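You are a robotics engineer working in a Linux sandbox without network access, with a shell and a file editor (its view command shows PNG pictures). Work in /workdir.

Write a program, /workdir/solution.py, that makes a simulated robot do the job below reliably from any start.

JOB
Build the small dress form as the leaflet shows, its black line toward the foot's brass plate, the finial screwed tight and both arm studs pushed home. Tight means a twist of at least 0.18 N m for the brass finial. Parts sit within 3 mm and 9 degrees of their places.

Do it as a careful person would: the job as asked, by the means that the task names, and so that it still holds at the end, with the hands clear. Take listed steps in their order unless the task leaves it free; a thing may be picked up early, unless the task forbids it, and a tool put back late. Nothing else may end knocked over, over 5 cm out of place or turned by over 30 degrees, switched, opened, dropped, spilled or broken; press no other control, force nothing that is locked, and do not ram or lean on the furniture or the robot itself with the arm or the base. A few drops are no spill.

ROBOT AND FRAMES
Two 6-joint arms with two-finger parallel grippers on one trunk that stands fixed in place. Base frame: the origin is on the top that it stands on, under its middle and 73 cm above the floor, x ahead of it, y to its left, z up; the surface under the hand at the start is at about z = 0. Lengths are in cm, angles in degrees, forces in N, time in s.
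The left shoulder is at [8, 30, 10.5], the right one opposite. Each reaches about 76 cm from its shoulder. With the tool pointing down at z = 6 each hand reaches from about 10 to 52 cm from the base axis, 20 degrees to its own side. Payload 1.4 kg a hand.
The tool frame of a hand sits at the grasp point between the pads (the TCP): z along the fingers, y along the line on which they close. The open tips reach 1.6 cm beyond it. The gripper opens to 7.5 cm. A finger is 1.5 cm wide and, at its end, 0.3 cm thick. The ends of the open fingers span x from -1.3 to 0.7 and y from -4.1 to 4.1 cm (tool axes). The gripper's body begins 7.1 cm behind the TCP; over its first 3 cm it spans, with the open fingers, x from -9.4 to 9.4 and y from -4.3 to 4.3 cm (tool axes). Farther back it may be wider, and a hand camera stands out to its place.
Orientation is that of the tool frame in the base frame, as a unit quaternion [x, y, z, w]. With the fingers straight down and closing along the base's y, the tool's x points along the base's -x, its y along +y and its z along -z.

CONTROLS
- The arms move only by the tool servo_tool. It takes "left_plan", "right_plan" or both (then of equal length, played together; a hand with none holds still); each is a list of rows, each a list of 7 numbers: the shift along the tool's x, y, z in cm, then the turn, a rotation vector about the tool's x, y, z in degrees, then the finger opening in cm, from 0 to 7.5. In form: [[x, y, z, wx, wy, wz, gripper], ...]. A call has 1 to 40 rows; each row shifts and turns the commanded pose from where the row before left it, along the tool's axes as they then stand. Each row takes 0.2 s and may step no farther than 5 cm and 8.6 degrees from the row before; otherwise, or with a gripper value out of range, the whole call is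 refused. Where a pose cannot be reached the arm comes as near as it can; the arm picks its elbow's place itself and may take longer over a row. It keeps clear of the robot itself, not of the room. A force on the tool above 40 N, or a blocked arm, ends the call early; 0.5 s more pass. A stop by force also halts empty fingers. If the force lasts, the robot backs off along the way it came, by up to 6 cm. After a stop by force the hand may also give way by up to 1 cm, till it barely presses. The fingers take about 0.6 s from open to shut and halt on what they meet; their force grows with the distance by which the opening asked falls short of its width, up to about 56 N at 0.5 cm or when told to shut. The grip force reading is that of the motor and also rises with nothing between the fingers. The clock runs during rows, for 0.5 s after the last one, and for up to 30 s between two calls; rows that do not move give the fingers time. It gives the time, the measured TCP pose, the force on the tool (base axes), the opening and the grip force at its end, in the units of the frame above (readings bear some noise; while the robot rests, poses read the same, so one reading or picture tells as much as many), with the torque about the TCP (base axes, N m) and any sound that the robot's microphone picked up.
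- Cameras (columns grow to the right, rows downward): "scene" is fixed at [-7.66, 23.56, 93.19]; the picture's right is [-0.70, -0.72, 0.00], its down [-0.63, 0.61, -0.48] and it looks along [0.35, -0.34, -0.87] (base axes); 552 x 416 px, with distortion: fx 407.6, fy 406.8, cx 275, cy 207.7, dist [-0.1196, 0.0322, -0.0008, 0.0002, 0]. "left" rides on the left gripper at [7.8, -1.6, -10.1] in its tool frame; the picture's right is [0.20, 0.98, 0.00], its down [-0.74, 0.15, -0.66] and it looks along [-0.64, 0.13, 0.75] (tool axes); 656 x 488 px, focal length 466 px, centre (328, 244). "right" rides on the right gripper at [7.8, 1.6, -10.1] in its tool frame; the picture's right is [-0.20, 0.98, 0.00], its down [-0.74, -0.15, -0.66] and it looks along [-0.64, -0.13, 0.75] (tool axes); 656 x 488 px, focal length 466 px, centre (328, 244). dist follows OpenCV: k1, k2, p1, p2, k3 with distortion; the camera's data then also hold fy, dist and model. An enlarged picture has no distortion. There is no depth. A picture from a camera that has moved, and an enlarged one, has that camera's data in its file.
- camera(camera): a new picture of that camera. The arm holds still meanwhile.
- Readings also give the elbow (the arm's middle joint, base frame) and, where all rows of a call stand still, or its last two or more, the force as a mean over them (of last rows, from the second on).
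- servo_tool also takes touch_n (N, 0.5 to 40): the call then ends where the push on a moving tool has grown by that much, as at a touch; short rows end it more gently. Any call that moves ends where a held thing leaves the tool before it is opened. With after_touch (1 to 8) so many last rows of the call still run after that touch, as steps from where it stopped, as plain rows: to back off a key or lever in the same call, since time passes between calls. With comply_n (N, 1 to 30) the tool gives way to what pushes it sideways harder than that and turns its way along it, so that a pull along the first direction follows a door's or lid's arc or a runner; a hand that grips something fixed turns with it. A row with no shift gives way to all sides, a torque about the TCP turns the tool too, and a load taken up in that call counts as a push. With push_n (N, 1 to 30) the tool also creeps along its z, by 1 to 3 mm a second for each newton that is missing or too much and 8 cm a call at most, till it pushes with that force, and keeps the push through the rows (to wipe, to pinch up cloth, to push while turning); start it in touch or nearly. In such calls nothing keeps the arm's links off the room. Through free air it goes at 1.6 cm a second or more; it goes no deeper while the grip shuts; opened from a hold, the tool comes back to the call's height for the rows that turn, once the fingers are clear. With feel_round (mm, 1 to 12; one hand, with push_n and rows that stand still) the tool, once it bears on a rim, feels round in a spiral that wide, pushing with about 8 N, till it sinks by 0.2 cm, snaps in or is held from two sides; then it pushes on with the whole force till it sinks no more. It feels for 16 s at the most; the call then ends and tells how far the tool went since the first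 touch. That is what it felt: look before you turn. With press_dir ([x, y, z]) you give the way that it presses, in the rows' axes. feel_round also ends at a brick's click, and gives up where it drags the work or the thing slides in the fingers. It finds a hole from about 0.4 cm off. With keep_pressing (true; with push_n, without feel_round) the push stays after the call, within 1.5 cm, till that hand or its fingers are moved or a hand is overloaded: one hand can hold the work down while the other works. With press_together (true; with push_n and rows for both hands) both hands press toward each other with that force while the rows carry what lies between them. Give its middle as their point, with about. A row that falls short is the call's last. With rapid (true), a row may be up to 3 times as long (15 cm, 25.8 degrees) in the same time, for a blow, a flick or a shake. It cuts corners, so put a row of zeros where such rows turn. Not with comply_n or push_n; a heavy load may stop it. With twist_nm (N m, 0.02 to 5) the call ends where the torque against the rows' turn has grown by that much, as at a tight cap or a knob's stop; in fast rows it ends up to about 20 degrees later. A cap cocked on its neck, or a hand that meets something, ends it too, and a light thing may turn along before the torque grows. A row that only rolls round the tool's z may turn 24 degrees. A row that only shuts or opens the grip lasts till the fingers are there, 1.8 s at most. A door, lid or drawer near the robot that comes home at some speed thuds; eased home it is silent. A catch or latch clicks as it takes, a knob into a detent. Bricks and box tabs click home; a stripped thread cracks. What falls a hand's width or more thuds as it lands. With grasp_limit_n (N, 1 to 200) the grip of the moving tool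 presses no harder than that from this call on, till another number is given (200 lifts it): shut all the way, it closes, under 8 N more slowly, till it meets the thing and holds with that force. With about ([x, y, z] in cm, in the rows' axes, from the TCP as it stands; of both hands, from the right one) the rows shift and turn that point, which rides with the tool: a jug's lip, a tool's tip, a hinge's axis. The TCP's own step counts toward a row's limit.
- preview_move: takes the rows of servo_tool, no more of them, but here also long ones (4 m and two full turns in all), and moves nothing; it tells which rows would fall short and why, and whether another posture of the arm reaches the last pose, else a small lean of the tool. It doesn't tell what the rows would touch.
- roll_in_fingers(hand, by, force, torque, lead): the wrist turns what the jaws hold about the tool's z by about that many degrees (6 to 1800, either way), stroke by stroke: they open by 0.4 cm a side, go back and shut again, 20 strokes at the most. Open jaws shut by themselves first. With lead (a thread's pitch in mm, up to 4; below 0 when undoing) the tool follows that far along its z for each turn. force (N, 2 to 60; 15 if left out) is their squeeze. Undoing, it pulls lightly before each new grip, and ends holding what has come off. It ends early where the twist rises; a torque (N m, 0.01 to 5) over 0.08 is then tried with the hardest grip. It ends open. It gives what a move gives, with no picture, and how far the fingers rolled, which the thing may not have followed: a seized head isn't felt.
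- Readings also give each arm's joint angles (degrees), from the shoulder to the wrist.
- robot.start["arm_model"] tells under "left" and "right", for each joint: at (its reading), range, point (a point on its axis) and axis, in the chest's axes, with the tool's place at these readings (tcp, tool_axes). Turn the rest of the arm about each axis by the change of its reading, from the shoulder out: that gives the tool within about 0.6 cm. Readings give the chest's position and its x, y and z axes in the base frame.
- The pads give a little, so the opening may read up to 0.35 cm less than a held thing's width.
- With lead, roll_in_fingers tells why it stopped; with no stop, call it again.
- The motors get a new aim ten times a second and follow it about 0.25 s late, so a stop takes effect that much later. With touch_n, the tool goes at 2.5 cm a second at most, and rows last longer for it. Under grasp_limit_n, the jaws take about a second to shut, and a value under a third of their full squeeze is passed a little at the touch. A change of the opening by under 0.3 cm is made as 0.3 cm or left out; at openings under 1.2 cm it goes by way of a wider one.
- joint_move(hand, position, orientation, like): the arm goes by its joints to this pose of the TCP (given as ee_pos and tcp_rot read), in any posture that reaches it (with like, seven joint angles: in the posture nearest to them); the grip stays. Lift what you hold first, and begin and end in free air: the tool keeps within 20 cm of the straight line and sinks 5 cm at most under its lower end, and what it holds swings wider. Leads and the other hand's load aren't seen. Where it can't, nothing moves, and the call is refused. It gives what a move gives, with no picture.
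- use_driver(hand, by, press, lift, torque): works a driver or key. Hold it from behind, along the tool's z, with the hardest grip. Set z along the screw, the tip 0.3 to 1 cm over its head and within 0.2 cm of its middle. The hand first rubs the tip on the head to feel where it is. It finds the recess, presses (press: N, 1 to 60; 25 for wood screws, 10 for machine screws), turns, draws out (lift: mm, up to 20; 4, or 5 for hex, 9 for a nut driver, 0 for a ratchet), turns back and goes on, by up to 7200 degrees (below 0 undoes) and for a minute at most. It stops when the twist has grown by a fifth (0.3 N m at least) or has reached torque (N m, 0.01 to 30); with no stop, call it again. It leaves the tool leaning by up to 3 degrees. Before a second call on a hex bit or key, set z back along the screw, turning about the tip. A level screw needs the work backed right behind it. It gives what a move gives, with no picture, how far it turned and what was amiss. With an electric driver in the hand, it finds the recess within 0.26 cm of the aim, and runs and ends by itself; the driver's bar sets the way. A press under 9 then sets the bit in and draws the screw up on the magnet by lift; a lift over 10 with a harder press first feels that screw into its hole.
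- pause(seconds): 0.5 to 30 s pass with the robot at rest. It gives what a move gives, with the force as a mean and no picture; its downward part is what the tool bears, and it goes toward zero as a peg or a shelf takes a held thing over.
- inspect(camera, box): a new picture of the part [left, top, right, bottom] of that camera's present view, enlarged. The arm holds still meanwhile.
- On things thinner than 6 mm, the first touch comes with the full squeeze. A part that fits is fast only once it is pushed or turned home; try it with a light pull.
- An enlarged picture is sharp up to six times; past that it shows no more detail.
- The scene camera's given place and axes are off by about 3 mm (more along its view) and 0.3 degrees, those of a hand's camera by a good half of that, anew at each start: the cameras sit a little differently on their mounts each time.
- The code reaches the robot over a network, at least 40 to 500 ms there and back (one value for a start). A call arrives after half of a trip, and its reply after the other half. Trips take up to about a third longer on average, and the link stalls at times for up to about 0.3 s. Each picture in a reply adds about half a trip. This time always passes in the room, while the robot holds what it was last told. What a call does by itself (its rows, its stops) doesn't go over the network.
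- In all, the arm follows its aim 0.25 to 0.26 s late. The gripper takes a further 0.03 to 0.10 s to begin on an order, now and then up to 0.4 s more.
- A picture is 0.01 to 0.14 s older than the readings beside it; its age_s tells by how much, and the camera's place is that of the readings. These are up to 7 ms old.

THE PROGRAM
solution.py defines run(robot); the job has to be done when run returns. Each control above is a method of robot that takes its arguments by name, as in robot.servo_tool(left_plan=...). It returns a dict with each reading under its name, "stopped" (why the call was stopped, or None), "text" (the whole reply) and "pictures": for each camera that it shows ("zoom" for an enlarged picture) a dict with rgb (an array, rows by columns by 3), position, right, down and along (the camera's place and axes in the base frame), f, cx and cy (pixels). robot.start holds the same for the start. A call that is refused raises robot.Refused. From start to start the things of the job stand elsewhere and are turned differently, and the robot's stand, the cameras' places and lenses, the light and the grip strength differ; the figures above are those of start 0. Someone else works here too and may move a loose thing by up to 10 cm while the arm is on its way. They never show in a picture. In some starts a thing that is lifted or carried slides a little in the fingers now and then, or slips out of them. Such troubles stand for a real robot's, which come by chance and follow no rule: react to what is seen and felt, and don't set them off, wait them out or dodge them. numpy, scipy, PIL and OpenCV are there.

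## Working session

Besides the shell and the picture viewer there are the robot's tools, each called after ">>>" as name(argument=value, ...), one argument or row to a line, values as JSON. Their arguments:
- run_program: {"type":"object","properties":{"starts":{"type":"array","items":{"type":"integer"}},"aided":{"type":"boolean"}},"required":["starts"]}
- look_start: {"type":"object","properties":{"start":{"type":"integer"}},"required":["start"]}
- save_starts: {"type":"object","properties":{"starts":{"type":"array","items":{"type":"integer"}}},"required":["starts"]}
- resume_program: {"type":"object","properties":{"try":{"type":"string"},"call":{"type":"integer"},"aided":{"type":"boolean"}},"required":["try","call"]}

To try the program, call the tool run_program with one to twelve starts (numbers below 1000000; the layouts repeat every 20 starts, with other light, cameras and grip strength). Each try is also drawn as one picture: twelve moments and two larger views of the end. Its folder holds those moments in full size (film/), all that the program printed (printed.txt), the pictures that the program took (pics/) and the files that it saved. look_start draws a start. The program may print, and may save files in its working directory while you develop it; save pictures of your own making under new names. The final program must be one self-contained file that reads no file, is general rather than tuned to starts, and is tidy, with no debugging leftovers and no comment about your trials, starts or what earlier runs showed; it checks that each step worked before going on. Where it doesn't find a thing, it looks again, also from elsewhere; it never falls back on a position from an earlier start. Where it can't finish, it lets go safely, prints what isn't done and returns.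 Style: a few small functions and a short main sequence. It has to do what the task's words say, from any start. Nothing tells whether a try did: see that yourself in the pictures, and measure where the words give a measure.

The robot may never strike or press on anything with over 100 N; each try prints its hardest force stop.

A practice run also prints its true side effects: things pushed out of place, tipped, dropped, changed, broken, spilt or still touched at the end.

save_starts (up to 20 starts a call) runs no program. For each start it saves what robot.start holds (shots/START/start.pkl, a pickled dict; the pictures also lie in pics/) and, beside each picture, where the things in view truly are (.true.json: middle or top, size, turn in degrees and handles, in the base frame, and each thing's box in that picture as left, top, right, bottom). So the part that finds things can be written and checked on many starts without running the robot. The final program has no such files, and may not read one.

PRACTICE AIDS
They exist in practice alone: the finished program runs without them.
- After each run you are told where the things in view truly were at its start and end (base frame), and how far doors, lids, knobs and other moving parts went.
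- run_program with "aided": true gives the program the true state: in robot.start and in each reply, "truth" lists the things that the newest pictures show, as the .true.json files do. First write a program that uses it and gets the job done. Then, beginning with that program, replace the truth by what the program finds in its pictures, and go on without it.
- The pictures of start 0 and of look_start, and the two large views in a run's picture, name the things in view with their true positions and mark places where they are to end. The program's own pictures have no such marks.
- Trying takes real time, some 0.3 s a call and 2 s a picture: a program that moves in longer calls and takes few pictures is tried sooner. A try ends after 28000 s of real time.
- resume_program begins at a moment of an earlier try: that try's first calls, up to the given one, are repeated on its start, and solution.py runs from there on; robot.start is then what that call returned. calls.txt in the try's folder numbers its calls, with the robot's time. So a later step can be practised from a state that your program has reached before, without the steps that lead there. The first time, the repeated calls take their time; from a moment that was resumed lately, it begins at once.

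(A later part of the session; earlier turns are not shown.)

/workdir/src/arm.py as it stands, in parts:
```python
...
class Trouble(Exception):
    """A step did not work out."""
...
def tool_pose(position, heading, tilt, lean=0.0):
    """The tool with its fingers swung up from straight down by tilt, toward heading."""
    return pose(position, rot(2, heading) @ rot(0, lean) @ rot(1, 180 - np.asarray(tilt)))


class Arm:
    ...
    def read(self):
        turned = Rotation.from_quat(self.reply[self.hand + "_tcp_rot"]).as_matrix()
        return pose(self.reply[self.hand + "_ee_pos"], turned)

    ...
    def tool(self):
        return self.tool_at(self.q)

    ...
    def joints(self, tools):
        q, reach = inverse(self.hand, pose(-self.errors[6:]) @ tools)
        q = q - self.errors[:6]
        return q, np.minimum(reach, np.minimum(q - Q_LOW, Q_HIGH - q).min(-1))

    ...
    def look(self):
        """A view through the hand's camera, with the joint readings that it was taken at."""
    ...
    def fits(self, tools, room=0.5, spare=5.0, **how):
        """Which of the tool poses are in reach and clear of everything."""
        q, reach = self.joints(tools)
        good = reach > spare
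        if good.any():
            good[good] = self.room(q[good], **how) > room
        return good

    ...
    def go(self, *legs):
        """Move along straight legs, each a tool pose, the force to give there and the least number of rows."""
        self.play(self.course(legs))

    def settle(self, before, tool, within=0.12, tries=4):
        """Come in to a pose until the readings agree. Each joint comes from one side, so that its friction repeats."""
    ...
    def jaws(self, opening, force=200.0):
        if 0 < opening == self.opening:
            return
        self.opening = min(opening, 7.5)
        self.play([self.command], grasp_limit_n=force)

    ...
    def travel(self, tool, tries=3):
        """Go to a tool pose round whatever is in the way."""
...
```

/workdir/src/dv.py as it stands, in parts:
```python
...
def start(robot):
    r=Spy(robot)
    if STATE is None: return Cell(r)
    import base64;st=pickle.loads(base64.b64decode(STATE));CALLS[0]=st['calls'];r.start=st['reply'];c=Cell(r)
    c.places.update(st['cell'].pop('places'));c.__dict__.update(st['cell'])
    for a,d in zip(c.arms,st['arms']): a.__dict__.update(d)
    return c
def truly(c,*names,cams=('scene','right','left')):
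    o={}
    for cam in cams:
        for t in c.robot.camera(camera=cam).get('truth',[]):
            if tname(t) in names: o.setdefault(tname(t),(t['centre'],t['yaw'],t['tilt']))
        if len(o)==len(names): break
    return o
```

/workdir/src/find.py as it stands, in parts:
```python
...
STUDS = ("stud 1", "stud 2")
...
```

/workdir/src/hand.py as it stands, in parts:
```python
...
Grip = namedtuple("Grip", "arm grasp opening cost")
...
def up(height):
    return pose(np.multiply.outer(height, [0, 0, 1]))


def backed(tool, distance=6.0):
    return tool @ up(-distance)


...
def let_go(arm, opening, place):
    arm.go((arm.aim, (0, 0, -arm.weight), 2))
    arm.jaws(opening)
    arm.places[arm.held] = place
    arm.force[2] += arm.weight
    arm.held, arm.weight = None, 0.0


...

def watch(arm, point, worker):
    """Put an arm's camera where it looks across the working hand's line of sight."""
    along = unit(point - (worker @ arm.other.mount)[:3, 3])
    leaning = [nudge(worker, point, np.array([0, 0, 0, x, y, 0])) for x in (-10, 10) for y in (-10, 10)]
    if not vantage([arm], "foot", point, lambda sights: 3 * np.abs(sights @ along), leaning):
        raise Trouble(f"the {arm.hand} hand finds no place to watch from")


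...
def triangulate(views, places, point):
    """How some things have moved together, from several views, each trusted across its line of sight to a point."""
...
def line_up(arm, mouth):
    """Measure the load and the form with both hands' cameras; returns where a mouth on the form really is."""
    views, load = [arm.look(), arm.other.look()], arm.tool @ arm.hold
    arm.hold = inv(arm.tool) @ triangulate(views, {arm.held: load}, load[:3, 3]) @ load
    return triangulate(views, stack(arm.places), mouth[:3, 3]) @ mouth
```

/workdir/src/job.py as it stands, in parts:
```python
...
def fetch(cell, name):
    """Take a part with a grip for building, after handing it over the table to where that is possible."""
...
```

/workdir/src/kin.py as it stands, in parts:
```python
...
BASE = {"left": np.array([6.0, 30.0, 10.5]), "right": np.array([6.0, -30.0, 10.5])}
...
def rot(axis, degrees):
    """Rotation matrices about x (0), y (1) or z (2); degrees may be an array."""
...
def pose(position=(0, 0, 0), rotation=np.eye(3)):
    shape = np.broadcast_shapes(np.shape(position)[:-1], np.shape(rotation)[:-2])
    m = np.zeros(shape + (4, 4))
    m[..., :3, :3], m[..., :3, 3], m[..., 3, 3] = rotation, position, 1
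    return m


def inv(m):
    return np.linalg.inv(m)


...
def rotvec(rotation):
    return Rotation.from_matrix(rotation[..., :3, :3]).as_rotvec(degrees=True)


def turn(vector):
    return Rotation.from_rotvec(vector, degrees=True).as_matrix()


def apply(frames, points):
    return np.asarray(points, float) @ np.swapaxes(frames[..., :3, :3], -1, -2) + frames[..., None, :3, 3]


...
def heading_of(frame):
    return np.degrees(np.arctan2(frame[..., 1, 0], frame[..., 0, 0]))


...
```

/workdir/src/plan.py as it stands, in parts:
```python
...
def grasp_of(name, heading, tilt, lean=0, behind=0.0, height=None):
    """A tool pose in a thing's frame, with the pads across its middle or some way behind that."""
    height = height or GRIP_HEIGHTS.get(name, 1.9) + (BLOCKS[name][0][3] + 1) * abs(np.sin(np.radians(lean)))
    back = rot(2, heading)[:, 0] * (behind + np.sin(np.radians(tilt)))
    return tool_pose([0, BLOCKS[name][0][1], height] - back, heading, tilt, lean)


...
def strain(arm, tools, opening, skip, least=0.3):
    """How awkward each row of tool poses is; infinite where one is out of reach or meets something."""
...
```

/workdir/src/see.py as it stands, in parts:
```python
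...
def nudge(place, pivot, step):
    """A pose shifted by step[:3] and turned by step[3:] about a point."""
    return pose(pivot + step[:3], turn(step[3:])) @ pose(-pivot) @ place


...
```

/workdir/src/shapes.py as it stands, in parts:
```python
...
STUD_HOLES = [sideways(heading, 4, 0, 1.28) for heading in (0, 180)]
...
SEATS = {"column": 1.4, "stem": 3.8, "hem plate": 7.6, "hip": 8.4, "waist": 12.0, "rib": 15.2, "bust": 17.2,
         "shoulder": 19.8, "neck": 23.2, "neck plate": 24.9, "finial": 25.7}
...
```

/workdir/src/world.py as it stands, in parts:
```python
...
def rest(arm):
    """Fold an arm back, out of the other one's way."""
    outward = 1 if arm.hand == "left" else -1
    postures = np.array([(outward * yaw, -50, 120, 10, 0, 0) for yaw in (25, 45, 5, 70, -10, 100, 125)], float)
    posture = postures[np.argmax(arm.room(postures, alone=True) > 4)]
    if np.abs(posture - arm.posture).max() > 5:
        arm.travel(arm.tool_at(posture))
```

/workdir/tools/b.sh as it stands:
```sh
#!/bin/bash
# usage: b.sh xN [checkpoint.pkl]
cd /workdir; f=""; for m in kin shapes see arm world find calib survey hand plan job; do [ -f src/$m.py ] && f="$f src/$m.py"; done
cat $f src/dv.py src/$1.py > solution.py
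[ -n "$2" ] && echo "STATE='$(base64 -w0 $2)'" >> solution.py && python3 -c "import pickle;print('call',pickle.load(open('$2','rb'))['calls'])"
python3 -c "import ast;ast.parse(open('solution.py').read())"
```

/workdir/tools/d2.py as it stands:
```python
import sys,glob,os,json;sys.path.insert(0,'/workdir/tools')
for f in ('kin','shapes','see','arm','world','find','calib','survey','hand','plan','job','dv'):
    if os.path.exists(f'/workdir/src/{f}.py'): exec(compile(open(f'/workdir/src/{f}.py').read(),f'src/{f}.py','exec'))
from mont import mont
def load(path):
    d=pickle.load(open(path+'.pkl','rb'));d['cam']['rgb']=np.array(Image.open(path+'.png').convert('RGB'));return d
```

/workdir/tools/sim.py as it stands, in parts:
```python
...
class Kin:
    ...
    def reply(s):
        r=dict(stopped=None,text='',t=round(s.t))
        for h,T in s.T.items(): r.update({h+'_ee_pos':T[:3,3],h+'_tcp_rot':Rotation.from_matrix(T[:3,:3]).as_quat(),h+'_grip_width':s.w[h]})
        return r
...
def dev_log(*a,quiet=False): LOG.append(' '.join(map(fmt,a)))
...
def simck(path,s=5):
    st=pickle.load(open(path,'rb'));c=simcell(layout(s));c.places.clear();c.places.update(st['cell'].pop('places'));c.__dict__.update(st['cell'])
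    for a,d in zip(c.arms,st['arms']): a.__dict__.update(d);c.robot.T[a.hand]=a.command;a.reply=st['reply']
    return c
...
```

>>> resume_program(
  try="032_start5",
  call=1403,
  aided=true,
)

```text
start 5: the program ran to its end; ended at 2429 s after 367 calls; force stops 0; side effects: fm finial is still touched; picture: runs/033_start5/film.png
truly, at the start (base frame, cm): black foot middle [24.7, 0.1, 1.7], turned 162.0 degrees; column middle [36.3, -17.1, 13.5], turned -80.0 degrees; turned stem middle [29.0, -31.7, 1.9], turned -159.0 degrees; hem plate middle [32.5, 20.7, 0.4], turned 53.0 degrees; hip section middle [47.5, 38.6, 1.8], turned -56.0 degrees; waist section middle [43.4, -29.4, 1.6], turned -1.0 degrees; rib section middle [16.2, 14.5, 1.0], turned 43.0 degrees; bust section middle [44.4, 25.3, 1.3], turned -170.0 degrees; shoulder section middle [23.8, 35.7, 1.7], turned 167.0 degrees; neck section middle [10.3, -0.6, 0.9], turned 43.0 degrees; neck plate middle [25.9, -41.4, 0.4], turned 64.0 degrees; arm stud middle [29.2, -16.4, 4.0], turned 99.0 degrees; brass finial middle [39.6, -39.4, 1.4], turned 172.0 degrees; parts holder middle [33.3, -17.6, 2.5], turned -80.0 degrees; dress form leaflet middle [63.1, 1.9, 13.3], turned -93.0 degrees
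truly, at the end (base frame, cm): black foot middle [25.3, 0.6, 1.7], turned 78.0 degrees; column middle [25.2, 0.6, 14.2], turned -104.0 degrees; turned stem middle [25.3, 0.5, 5.7], turned -129.0 degrees; hem plate middle [25.2, 0.6, 8.0], turned -106.0 degrees; hip section middle [25.0, 0.6, 10.2], turned 74.0 degrees; waist section middle [25.2, 0.6, 13.6], turned 75.0 degrees; rib section middle [25.4, 0.6, 16.2], turned 75.0 degrees; bust section middle [25.6, 0.6, 18.5], turned 74.0 degrees; shoulder section middle [25.4, 0.6, 21.5], turned 74.0 degrees; neck section middle [25.3, 0.6, 24.0], turned -28.0 degrees; neck plate middle [25.2, 0.7, 25.3], turned 115.0 degrees; brass finial middle [25.2, 0.7, 27.0], turned -94.0 degrees; parts holder middle [33.7, -17.5, 2.5], turned -80.0 degrees; dress form leaflet middle [63.1, 1.9, 13.3], turned -93.0 degrees
-75 30 22
0 z26.31 lag 0.65 M 0.10 2.54 (27.6, 108.0, 1) 120.00 78.00
1 z26.29 lag 0.51 M 0.11 2.57 (27.5, 4.0, 0) 120.00 78.00
2 z26.25 lag 0.88 M 0.11 2.54 (27.5, -100.0, 0) 120.00 78.00
3 z26.22 lag 0.89 M 0.12 2.57 (27.5, 156.0, 0) 119.00 78.00
4 z26.21 lag 0.45 M 0.07 2.54 (27.4, 51.0, 1) 119.00 78.00
5 z26.16 lag 0.70 M 0.10 2.57 (27.4, -53.0, 0) 119.00 78.00
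6 z26.15 lag 0.33 M 0.12 2.54 (27.4, -159.0, 0) 119.00 78.00
7 z26.11 lag 0.45 M 0.12 2.57 (27.4, 98.0, 0) 118.00 78.00
8 z26.08 lag 0.76 M 0.09 2.54 (27.3, -7.0, 0) 118.00 78.00
9 z26.05 lag 0.66 M 0.10 2.57 (27.3, -111.0, 0) 118.00 78.00
10 z26.02 lag 0.52 M 0.10 2.54 (27.3, 144.0, 1) 119.00 78.00
11 z26.01 lag 0.43 M 0.05 2.57 (27.2, 40.0, 1) 118.00 78.00
12 z25.97 lag 0.66 M 0.11 2.54 (27.2, -64.0, 1) 119.00 78.00
13 z25.95 lag 0.58 M 0.10 2.57 (27.2, -167.0, 0) 118.00 78.00
14 z25.91 lag 0.51 M 0.09 2.54 (27.2, 88.0, 1) 118.00 78.00
15 z25.88 lag 0.27 M 0.06 2.54 (27.1, -14.0, 0) 117.00 78.00
16 z25.85 lag 0.49 M 0.07 2.57 (27.1, -118.0, 0) 117.00 78.00
17 z25.83 lag 0.66 M 0.11 2.54 (27.1, 139.0, 0) 117.00 78.00
18 z25.79 lag 0.59 M 0.06 2.57 (27.0, 35.0, 0) 116.00 78.00
19 z25.77 lag 1.08 M 0.13 2.54 (27.0, -67.0, 0) 115.00 78.00
20 z25.76 lag 1.09 M 0.13 2.57 (27.0, -76.0, 0) 115.00 78.00
1 lag 1.57 M 0.07 2.50 (27.0, -76.0, 0) 115.00 78.00
2 lag 1.61 M 0.13 2.50 (27.0, -78.0, 0) 115.00 78.00
3 lag 1.59 M 0.16 2.50 (27.0, -79.0, 0) 115.00 78.00
4 lag 1.75 M 0.18 2.50 (27.0, -80.0, 0) 115.00 78.00
5 lag 1.69 M 0.14 2.50 (27.0, -82.0, 0) 115.00 78.00
6 lag 1.46 M 0.17 2.50 (27.0, -84.0, 0) 115.00 78.00
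7 lag 1.51 M 0.19 2.50 (27.0, -85.0, 0) 115.00 78.00
8 lag 1.52 M 0.20 2.50 (27.0, -86.0, 0) 115.00 78.00
9 lag 1.91 M 0.14 2.50 (27.0, -88.0, 0) 115.00 78.00
10 lag 1.48 M 0.21 2.50 (27.0, -89.0, 0) 115.00 78.00
11 lag 1.68 M 0.18 2.50 (27.0, -91.0, 0) 115.00 78.00
12 lag 1.36 M 0.21 2.50 (27.0, -92.0, 0) 115.00 78.00
13 lag 1.58 M 0.18 2.50 (27.0, -94.0, 0) 115.00 78.00
```

```bash
cd /workdir
cat > src/x15.py <<'EOF'
def run(robot):
    c=start(robot);a=c.right;F=c.places['foot']
    def say(t):
        T=truly(c,'finial','neck plate','foot',cams=('scene','right'));f=T.get('finial');dev_log(t,'lag',rotvec(a.tool@inv(a.aim))[2],'M',a.reply['right_moment'][2],a.reply['right_grasp_force'],a.width,f and (f[0][2],f[1],f[2]),T.get('neck plate',[0,0])[1],T.get('foot',[0,0])[1]);return f and f[1]
    H=np.arange(30,-76,-5);G=np.array([grasp_of('finial',h,62,behind=-.7,height=1.9) for h in H]);P=c.places['finial']
    def orbit(P,G,F=0,n=1): a.go(*[(P@g,F,n) for g in G])
    orbit(P,G[9:])
    for s in range(2):
        v=a.look();orbit(P,G[::-1]);p=c.places['finial'];M=triangulate([v,a.look()],{'finial':p},p[:3,3]);P=pose((M@p)[:3,3],F[:3,:3])
        a.settle(up(.6)@P@G[0],P@G[0],.2);a.jaws(0)
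        for k in range(1,21,2): orbit(P,G[k:k+2],n=2);say(k)
        a.jaws(5.5)
EOF
tools/b.sh x15 runs/033_start5/ck_snug.pkl
```

```text
call 1729
```

>>> resume_program(
  try="033_start5",
  call=1729,
  aided=true,
)

```text
start 5: the program ran to its end; ended at 2489 s after 94 calls; force stops 0; side effects: none; picture: runs/034_start5/film.png
truly, at the start (base frame, cm): black foot middle [24.7, 0.1, 1.7], turned 162.0 degrees; column middle [36.3, -17.1, 13.5], turned -80.0 degrees; turned stem middle [29.0, -31.7, 1.9], turned -159.0 degrees; hem plate middle [32.5, 20.7, 0.4], turned 53.0 degrees; hip section middle [47.5, 38.6, 1.8], turned -56.0 degrees; waist section middle [43.4, -29.4, 1.6], turned -1.0 degrees; rib section middle [16.2, 14.5, 1.0], turned 43.0 degrees; bust section middle [44.4, 25.3, 1.3], turned -170.0 degrees; shoulder section middle [23.8, 35.7, 1.7], turned 167.0 degrees; neck section middle [10.3, -0.6, 0.9], turned 43.0 degrees; neck plate middle [25.9, -41.4, 0.4], turned 64.0 degrees; arm stud middle [29.2, -16.4, 4.0], turned 99.0 degrees; brass finial middle [39.6, -39.4, 1.4], turned 172.0 degrees; parts holder middle [33.3, -17.6, 2.5], turned -80.0 degrees; dress form leaflet middle [63.1, 1.9, 13.3], turned -93.0 degrees
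truly, at the end (base frame, cm): black foot middle [25.2, 0.5, 1.7], turned 76.0 degrees; column middle [25.2, 0.5, 14.1], turned -106.0 degrees; turned stem middle [25.2, 0.4, 5.7], turned -131.0 degrees; hem plate middle [25.2, 0.5, 8.0], turned -108.0 degrees; hip section middle [25.0, 0.5, 10.1], turned 71.0 degrees; waist section middle [25.2, 0.5, 13.5], turned 73.0 degrees; rib section middle [25.4, 0.5, 16.1], turned 73.0 degrees; bust section middle [25.6, 0.4, 18.4], turned 71.0 degrees; shoulder section middle [25.4, 0.5, 21.4], turned 72.0 degrees; neck section middle [25.3, 0.5, 24.0], turned -31.0 degrees; neck plate middle [25.2, 0.5, 25.2], turned 112.0 degrees; brass finial middle [25.2, 0.5, 27.0], turned 96.0 degrees; parts holder middle [33.7, -17.5, 2.5], turned -80.0 degrees; dress form leaflet middle [63.1, 1.9, 13.3], turned -93.0 degrees
1 lag 1.11 M 0.15 57.00 2.54 (27.0, -85.0, 0) 115.00 78.00
3 lag 1.23 M 0.18 56.60 2.54 (27.0, -95.0, 0) 115.00 78.00
5 lag 1.14 M 0.20 56.80 2.54 (27.0, -105.0, 0) 115.00 78.00
7 lag 1.22 M 0.26 56.80 2.54 (27.0, -115.0, 1) 115.00 78.00
9 lag 1.29 M 0.27 57.20 2.54 (27.0, -125.0, 0) 115.00 78.00
11 lag 1.59 M 0.27 56.50 2.54 (27.0, -134.0, 1) 115.00 78.00
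13 lag 1.62 M 0.22 57.00 2.54 (27.0, -144.0, 1) 115.00 78.00
15 lag 1.97 M 0.30 57.70 2.54 (27.0, -154.0, 1) 115.00 78.00
17 lag 1.80 M 0.36 57.00 2.54 (27.0, -164.0, 1) 115.00 78.00
19 lag 1.66 M 0.27 57.20 2.54 (27.0, -174.0, 1) 115.00 78.00
1 lag 0.07 M 0.31 57.30 2.50 (27.0, 176.0, 0) 115.00 78.00
3 lag 0.19 M 0.31 57.00 2.50 (27.0, 166.0, 0) 114.00 78.00
5 lag 0.41 M 0.39 56.90 2.50 (27.0, 157.0, 0) 115.00 78.00
7 lag 0.65 M 0.45 56.90 2.50 (27.0, 147.0, 0) 114.00 78.00
9 lag 1.14 M 0.44 56.90 2.50 (27.0, 137.0, 0) 114.00 78.00
11 lag 1.31 M 0.54 57.30 2.50 (27.0, 128.0, 1) 114.00 78.00
13 lag 1.47 M 0.48 57.10 2.50 (27.0, 118.0, 0) 114.00 78.00
15 lag 1.90 M 0.49 56.70 2.50 (27.0, 109.0, 0) 113.00 78.00
17 lag 1.54 M 0.54 56.70 2.50 (27.0, 100.0, 0) 113.00 78.00
19 lag 2.04 M 0.66 56.80 2.50 (27.0, 96.0, 0) 112.00 76.00
   ! right 2487.8 ["right hand out of reach, approached as far as the arm can: row 1 (row 1: the arm can't take that pose from this posture; short by 0.0 cm and 3.0 degrees)"]
```

```bash
cd /workdir
cat > src/stud.py <<'EOF'


# ---------------------------------------------------------------- the finial

def orbit_of(arm, place):
    """Grasps of the finial all round its axis, as far as the arm gets in one clockwise sweep."""
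    radial = np.degrees(np.arctan2(*(place[:3, 3] - BASE[arm.hand])[1::-1])) - heading_of(place)
    grasps = np.array([grasp_of("finial", radial + by, 62, behind=-0.7, height=1.9) for by in range(70, -71, -5)])
    good = arm.fits(place @ grasps, spare=12, opening=5.5, skip=tuple(SEATS), alone=True)
    runs = np.split(np.arange(len(good)), np.flatnonzero(np.diff(good)) + 1)
    return grasps[max(runs, key=lambda run: good[run].sum())] if good.any() else grasps[:0]


def start_finial(cell):
    """Set the finial on the column's thread and give it the first turn."""
    arm, top = fetch(cell, "finial"), cell.places["foot"] @ up(26.7)

    def at(tip, height, by=0):
        return tip @ pose([0, 0, height], rot(2, by)) @ inv(arm.hold)

    turns = np.arange(-60, 61, 5)
    turns = turns[arm.joints(at(top, 1.3, turns))[1] > 8]
    arm.travel(at(top, 2.5))
    watch(arm.other, top[:3, 3], at(top, 0.8), at(top, 0, turns[[0, -1]]))
    for attempt in range(8):
        arm.go((at(top, 0.8), 0, 5))
        tip = line_up(arm, top)
        arm.settle(at(tip, 1.3, turns[-1]), at(tip, 0.35, turns[-1]), 0.1)
        arm.go((at(tip, -0.3, turns[-1]), 0, 4), *[(at(tip, -0.4, by), (0, 0, -3.5), 2) for by in turns[::-1]])
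        tip = line_up(arm, top)
        miss = (inv(tip) @ arm.tool @ arm.hold)[:3, 3]
        dev_log("finial on", miss, quiet=True)  #dev
        if miss[2] < -0.3 and np.hypot(*miss[:2]) < 0.3:
            let_go(arm, 5.5, top @ up(-0.5))
            arm.go((backed(arm.aim, 3), 0, 4))
            return
        arm.go((up(1.3) @ arm.aim, 0, 4))
    raise Trouble("the finial does not take the thread")


def tighten_finial(cell):
    """Screw the finial down stroke by stroke, until the twist is well above what the free thread took."""
    foot = cell.places["foot"]
    arm = max(cell.arms, key=lambda arm: len(orbit_of(arm, cell.places["finial"])))
    axis, grasps, idle = cell.places["finial"], orbit_of(arm, cell.places["finial"]), []
    rest(arm.other)
    arm.jaws(5.5)
    arm.travel(up(2) @ axis @ backed(grasps[len(grasps) // 2], 2))
    arm.go(*[(axis @ grasp, 0, 1) for grasp in grasps[len(grasps) // 2:]])
    for stroke in range(600 // len(grasps)):
        views = [arm.look()]
        arm.go(*[(axis @ grasp, 0, 1) for grasp in grasps[::-1]])
        moved = triangulate([*views, arm.look()], {"finial": axis}, axis[:3, 3])
        axis = pose((moved @ axis)[:3, 3], foot[:3, :3])
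        arm.settle(up(0.5) @ axis @ grasps[0], axis @ grasps[0], 0.3)
        arm.jaws(0)
        twists = []
        for part in np.array_split(grasps[1:], 4):
            arm.go(*[(axis @ grasp, 0, 1) for grasp in part], (axis @ part[-1], 0, 3))
            twists.append(arm.reply[arm.hand + "_moment"][2])
            gain = twists[-1] - (np.median(idle[:7], 0)[len(twists) - 1] if idle else 0.1)
            if gain > TIGHT:
                break
        idle.append(twists)
        dev_log("stroke", stroke, axis[:3, 3], np.array(twists), arm.width, quiet=True)  #dev
        arm.go((nudge(arm.aim, axis[:3, 3], np.array([0, 0, 0, 0, 0, 4.0 * (gain > TIGHT)])), 0, 2))
        arm.jaws(5.5)
        if gain > TIGHT:
            cell.places["finial"] = foot @ up(SEATS["finial"])
            arm.go((backed(arm.aim, 3), 0, 4))
            return
    raise Trouble("the finial does not come tight")


TIGHT = 0.29

# ---------------------------------------------------------------- the arm studs

# A stud as it lies: the origin under its head, x along its pin and z up.
LYING = pose(rotation=np.array([[0, 0, -1], [0, -1, 0], [-1, 0, 0]]))
PIN = 1.6


def stud_grasp(heading, tilt):
    """A grasp of a stud's head with the fingers kept behind its underside."""
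    tool = tool_pose([0, 0, 0], heading, tilt)
    outline = apply(tool, np.vstack([np.linspace((0.63, 0, 1.5), (0.74, 0, -1.35)),
                                     np.linspace((-0.45, 0, 1.5), (-2.72, 0, -1.35))]))
    height = -apply(tool, [0.1, 0, 1.5])[0, 2] - 0.1 - 0.6 * np.cos(np.radians(tilt))
    ahead = outline[outline[:, 2] + height < 1.1, 0].max()
    return LYING @ pose([-ahead - 0.2, 0, height]) @ tool


def stud_ways(cell, name, hole):
    """Grips that take a stud from the holder, each with the hole turned so that the grip reaches it; best first."""
    holes, ways = hole @ pose(rotation=rot(2, np.arange(0, 360, 10))), []
    for arm in cell.arms:
        for heading, tilt in ((0, 56), (0, 45), (0, 32), (180, -22), (180, -10), (180, 0), (180, 10)):
            grasp = stud_grasp(heading, tilt)
            tool, drawn = cell.places[name] @ up(np.array([0, 2.2])) @ grasp
            taking = strain(arm, np.array([[tool, backed(tool), drawn, up(5) @ drawn]]), 4.5, ("holder", *STUDS))[0]
            if taking < np.inf:
                tools = holes[:, None] @ up(np.array([-1, 4.5])) @ grasp
                costs = (strain(arm, tools, 2.1, tuple(SEATS)) + strain(arm, backed(holes[:, None] @ grasp, np.array([0, 4])),
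                                                                       3.5, ("shoulder", "bust", "column")))
                ways.append((Grip(arm, grasp, 4.5, taking + costs.min()), holes[costs.argmin()]))
    return sorted((way for way in ways if way[0].cost < np.inf), key=lambda way: way[0].cost)


def presser(stud):
    """The tool with its shut fingertips on a stud's head, and its wrist in line with the push."""
    return stud @ up(1.2) @ LYING @ tool_pose([0, 0, 0], 0, 98) @ pose([-0.1, 0, -1.55])
EOF
sed -i 's/plan job;/plan job stud;/' tools/b.sh; sed -i "s/'job','dv'/'job','stud','dv'/" tools/d2.py
python3 - <<'EOF'
s=open('/workdir/src/hand.py').read()
s=s.replace("def watch(arm, point, worker):","def watch(arm, point, worker, later=()):").replace("np.abs(sights @ along), leaning)","np.abs(sights @ along), [*leaning, *later])")
open('/workdir/src/hand.py','w').write(s)
EOF
cat > /tmp/t.py <<'EOF'
exec(open('/workdir/tools/sim.py').read())
c=simck('runs/033_start5/ck_snug.pkl')
for k,h in enumerate(STUD_HOLES):
    H=c.places['shoulder']@h;print('hole',H[:3,3],[(a.hand,a.joints(presser(H))[0].round(),a.joints(presser(H))[1].round()) for a in c.arms])
    for n in STUDS:
        t=time.time();W=stud_ways(c,n,H);print(n,c.places[n][:3,3],round(time.time()-t,2))
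        for g,hh in W: print('  ',g.arm.hand,round(g.cost,2),g.grasp[2,[0,2]],g.arm.joints(hh@g.grasp)[0].round())
EOF
timeout 300 python3 -u /tmp/t.py
```

```text
hole [26.8   4.81 21.08] [('left', array([ -15.,    7.,  150., -131.,   80.,  -63.]), np.float64(-43.0)), ('right', array([  67.,   79.,   14.,  184.,   12., -180.]), np.float64(-124.0))]
stud 1 [ 30.77 -19.95   3.86] 0.01
stud 2 [ 30.1  -15.9    3.86] 0.01
hole [25.24 -3.04 21.08] [('left', array([-75.,  79.,  14., 184., -27., 176.]), np.float64(-98.0)), ('right', array([ 27., -40., 165., -50., -51.,   8.]), np.float64(10.0))]
stud 1 [ 30.77 -19.95   3.86] 0.01
   right 0.21 [ 0.85 -0.53] [ 75. -20. 113.  44.  31. -29.]
stud 2 [ 30.1  -15.9    3.86] 0.01
```

```bash
cd /workdir && ls && wc -l src/*.py
```

```text
pics
runs
shots
solution.py
src
start0
tools
v
   360 src/arm.py
    90 src/calib.py
    82 src/dv.py
   111 src/e0.py
   117 src/find.py
   184 src/hand.py
   167 src/job.py
   122 src/kin.py
    83 src/plan.py
   173 src/see.py
   145 src/shapes.py
   112 src/stud.py
   124 src/survey.py
    72 src/world.py
    20 src/x1.py
    24 src/x10.py
    12 src/x11.py
    13 src/x12.py
     6 src/x13.py
    12 src/x14.py
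    12 src/x15.py
     9 src/x2.py
    37 src/x3.py
    19 src/x4.py
    14 src/x5.py
    27 src/x6.py
    31 src/x7.py
    33 src/x8.py
    16 src/x9.py
  2227 total
```

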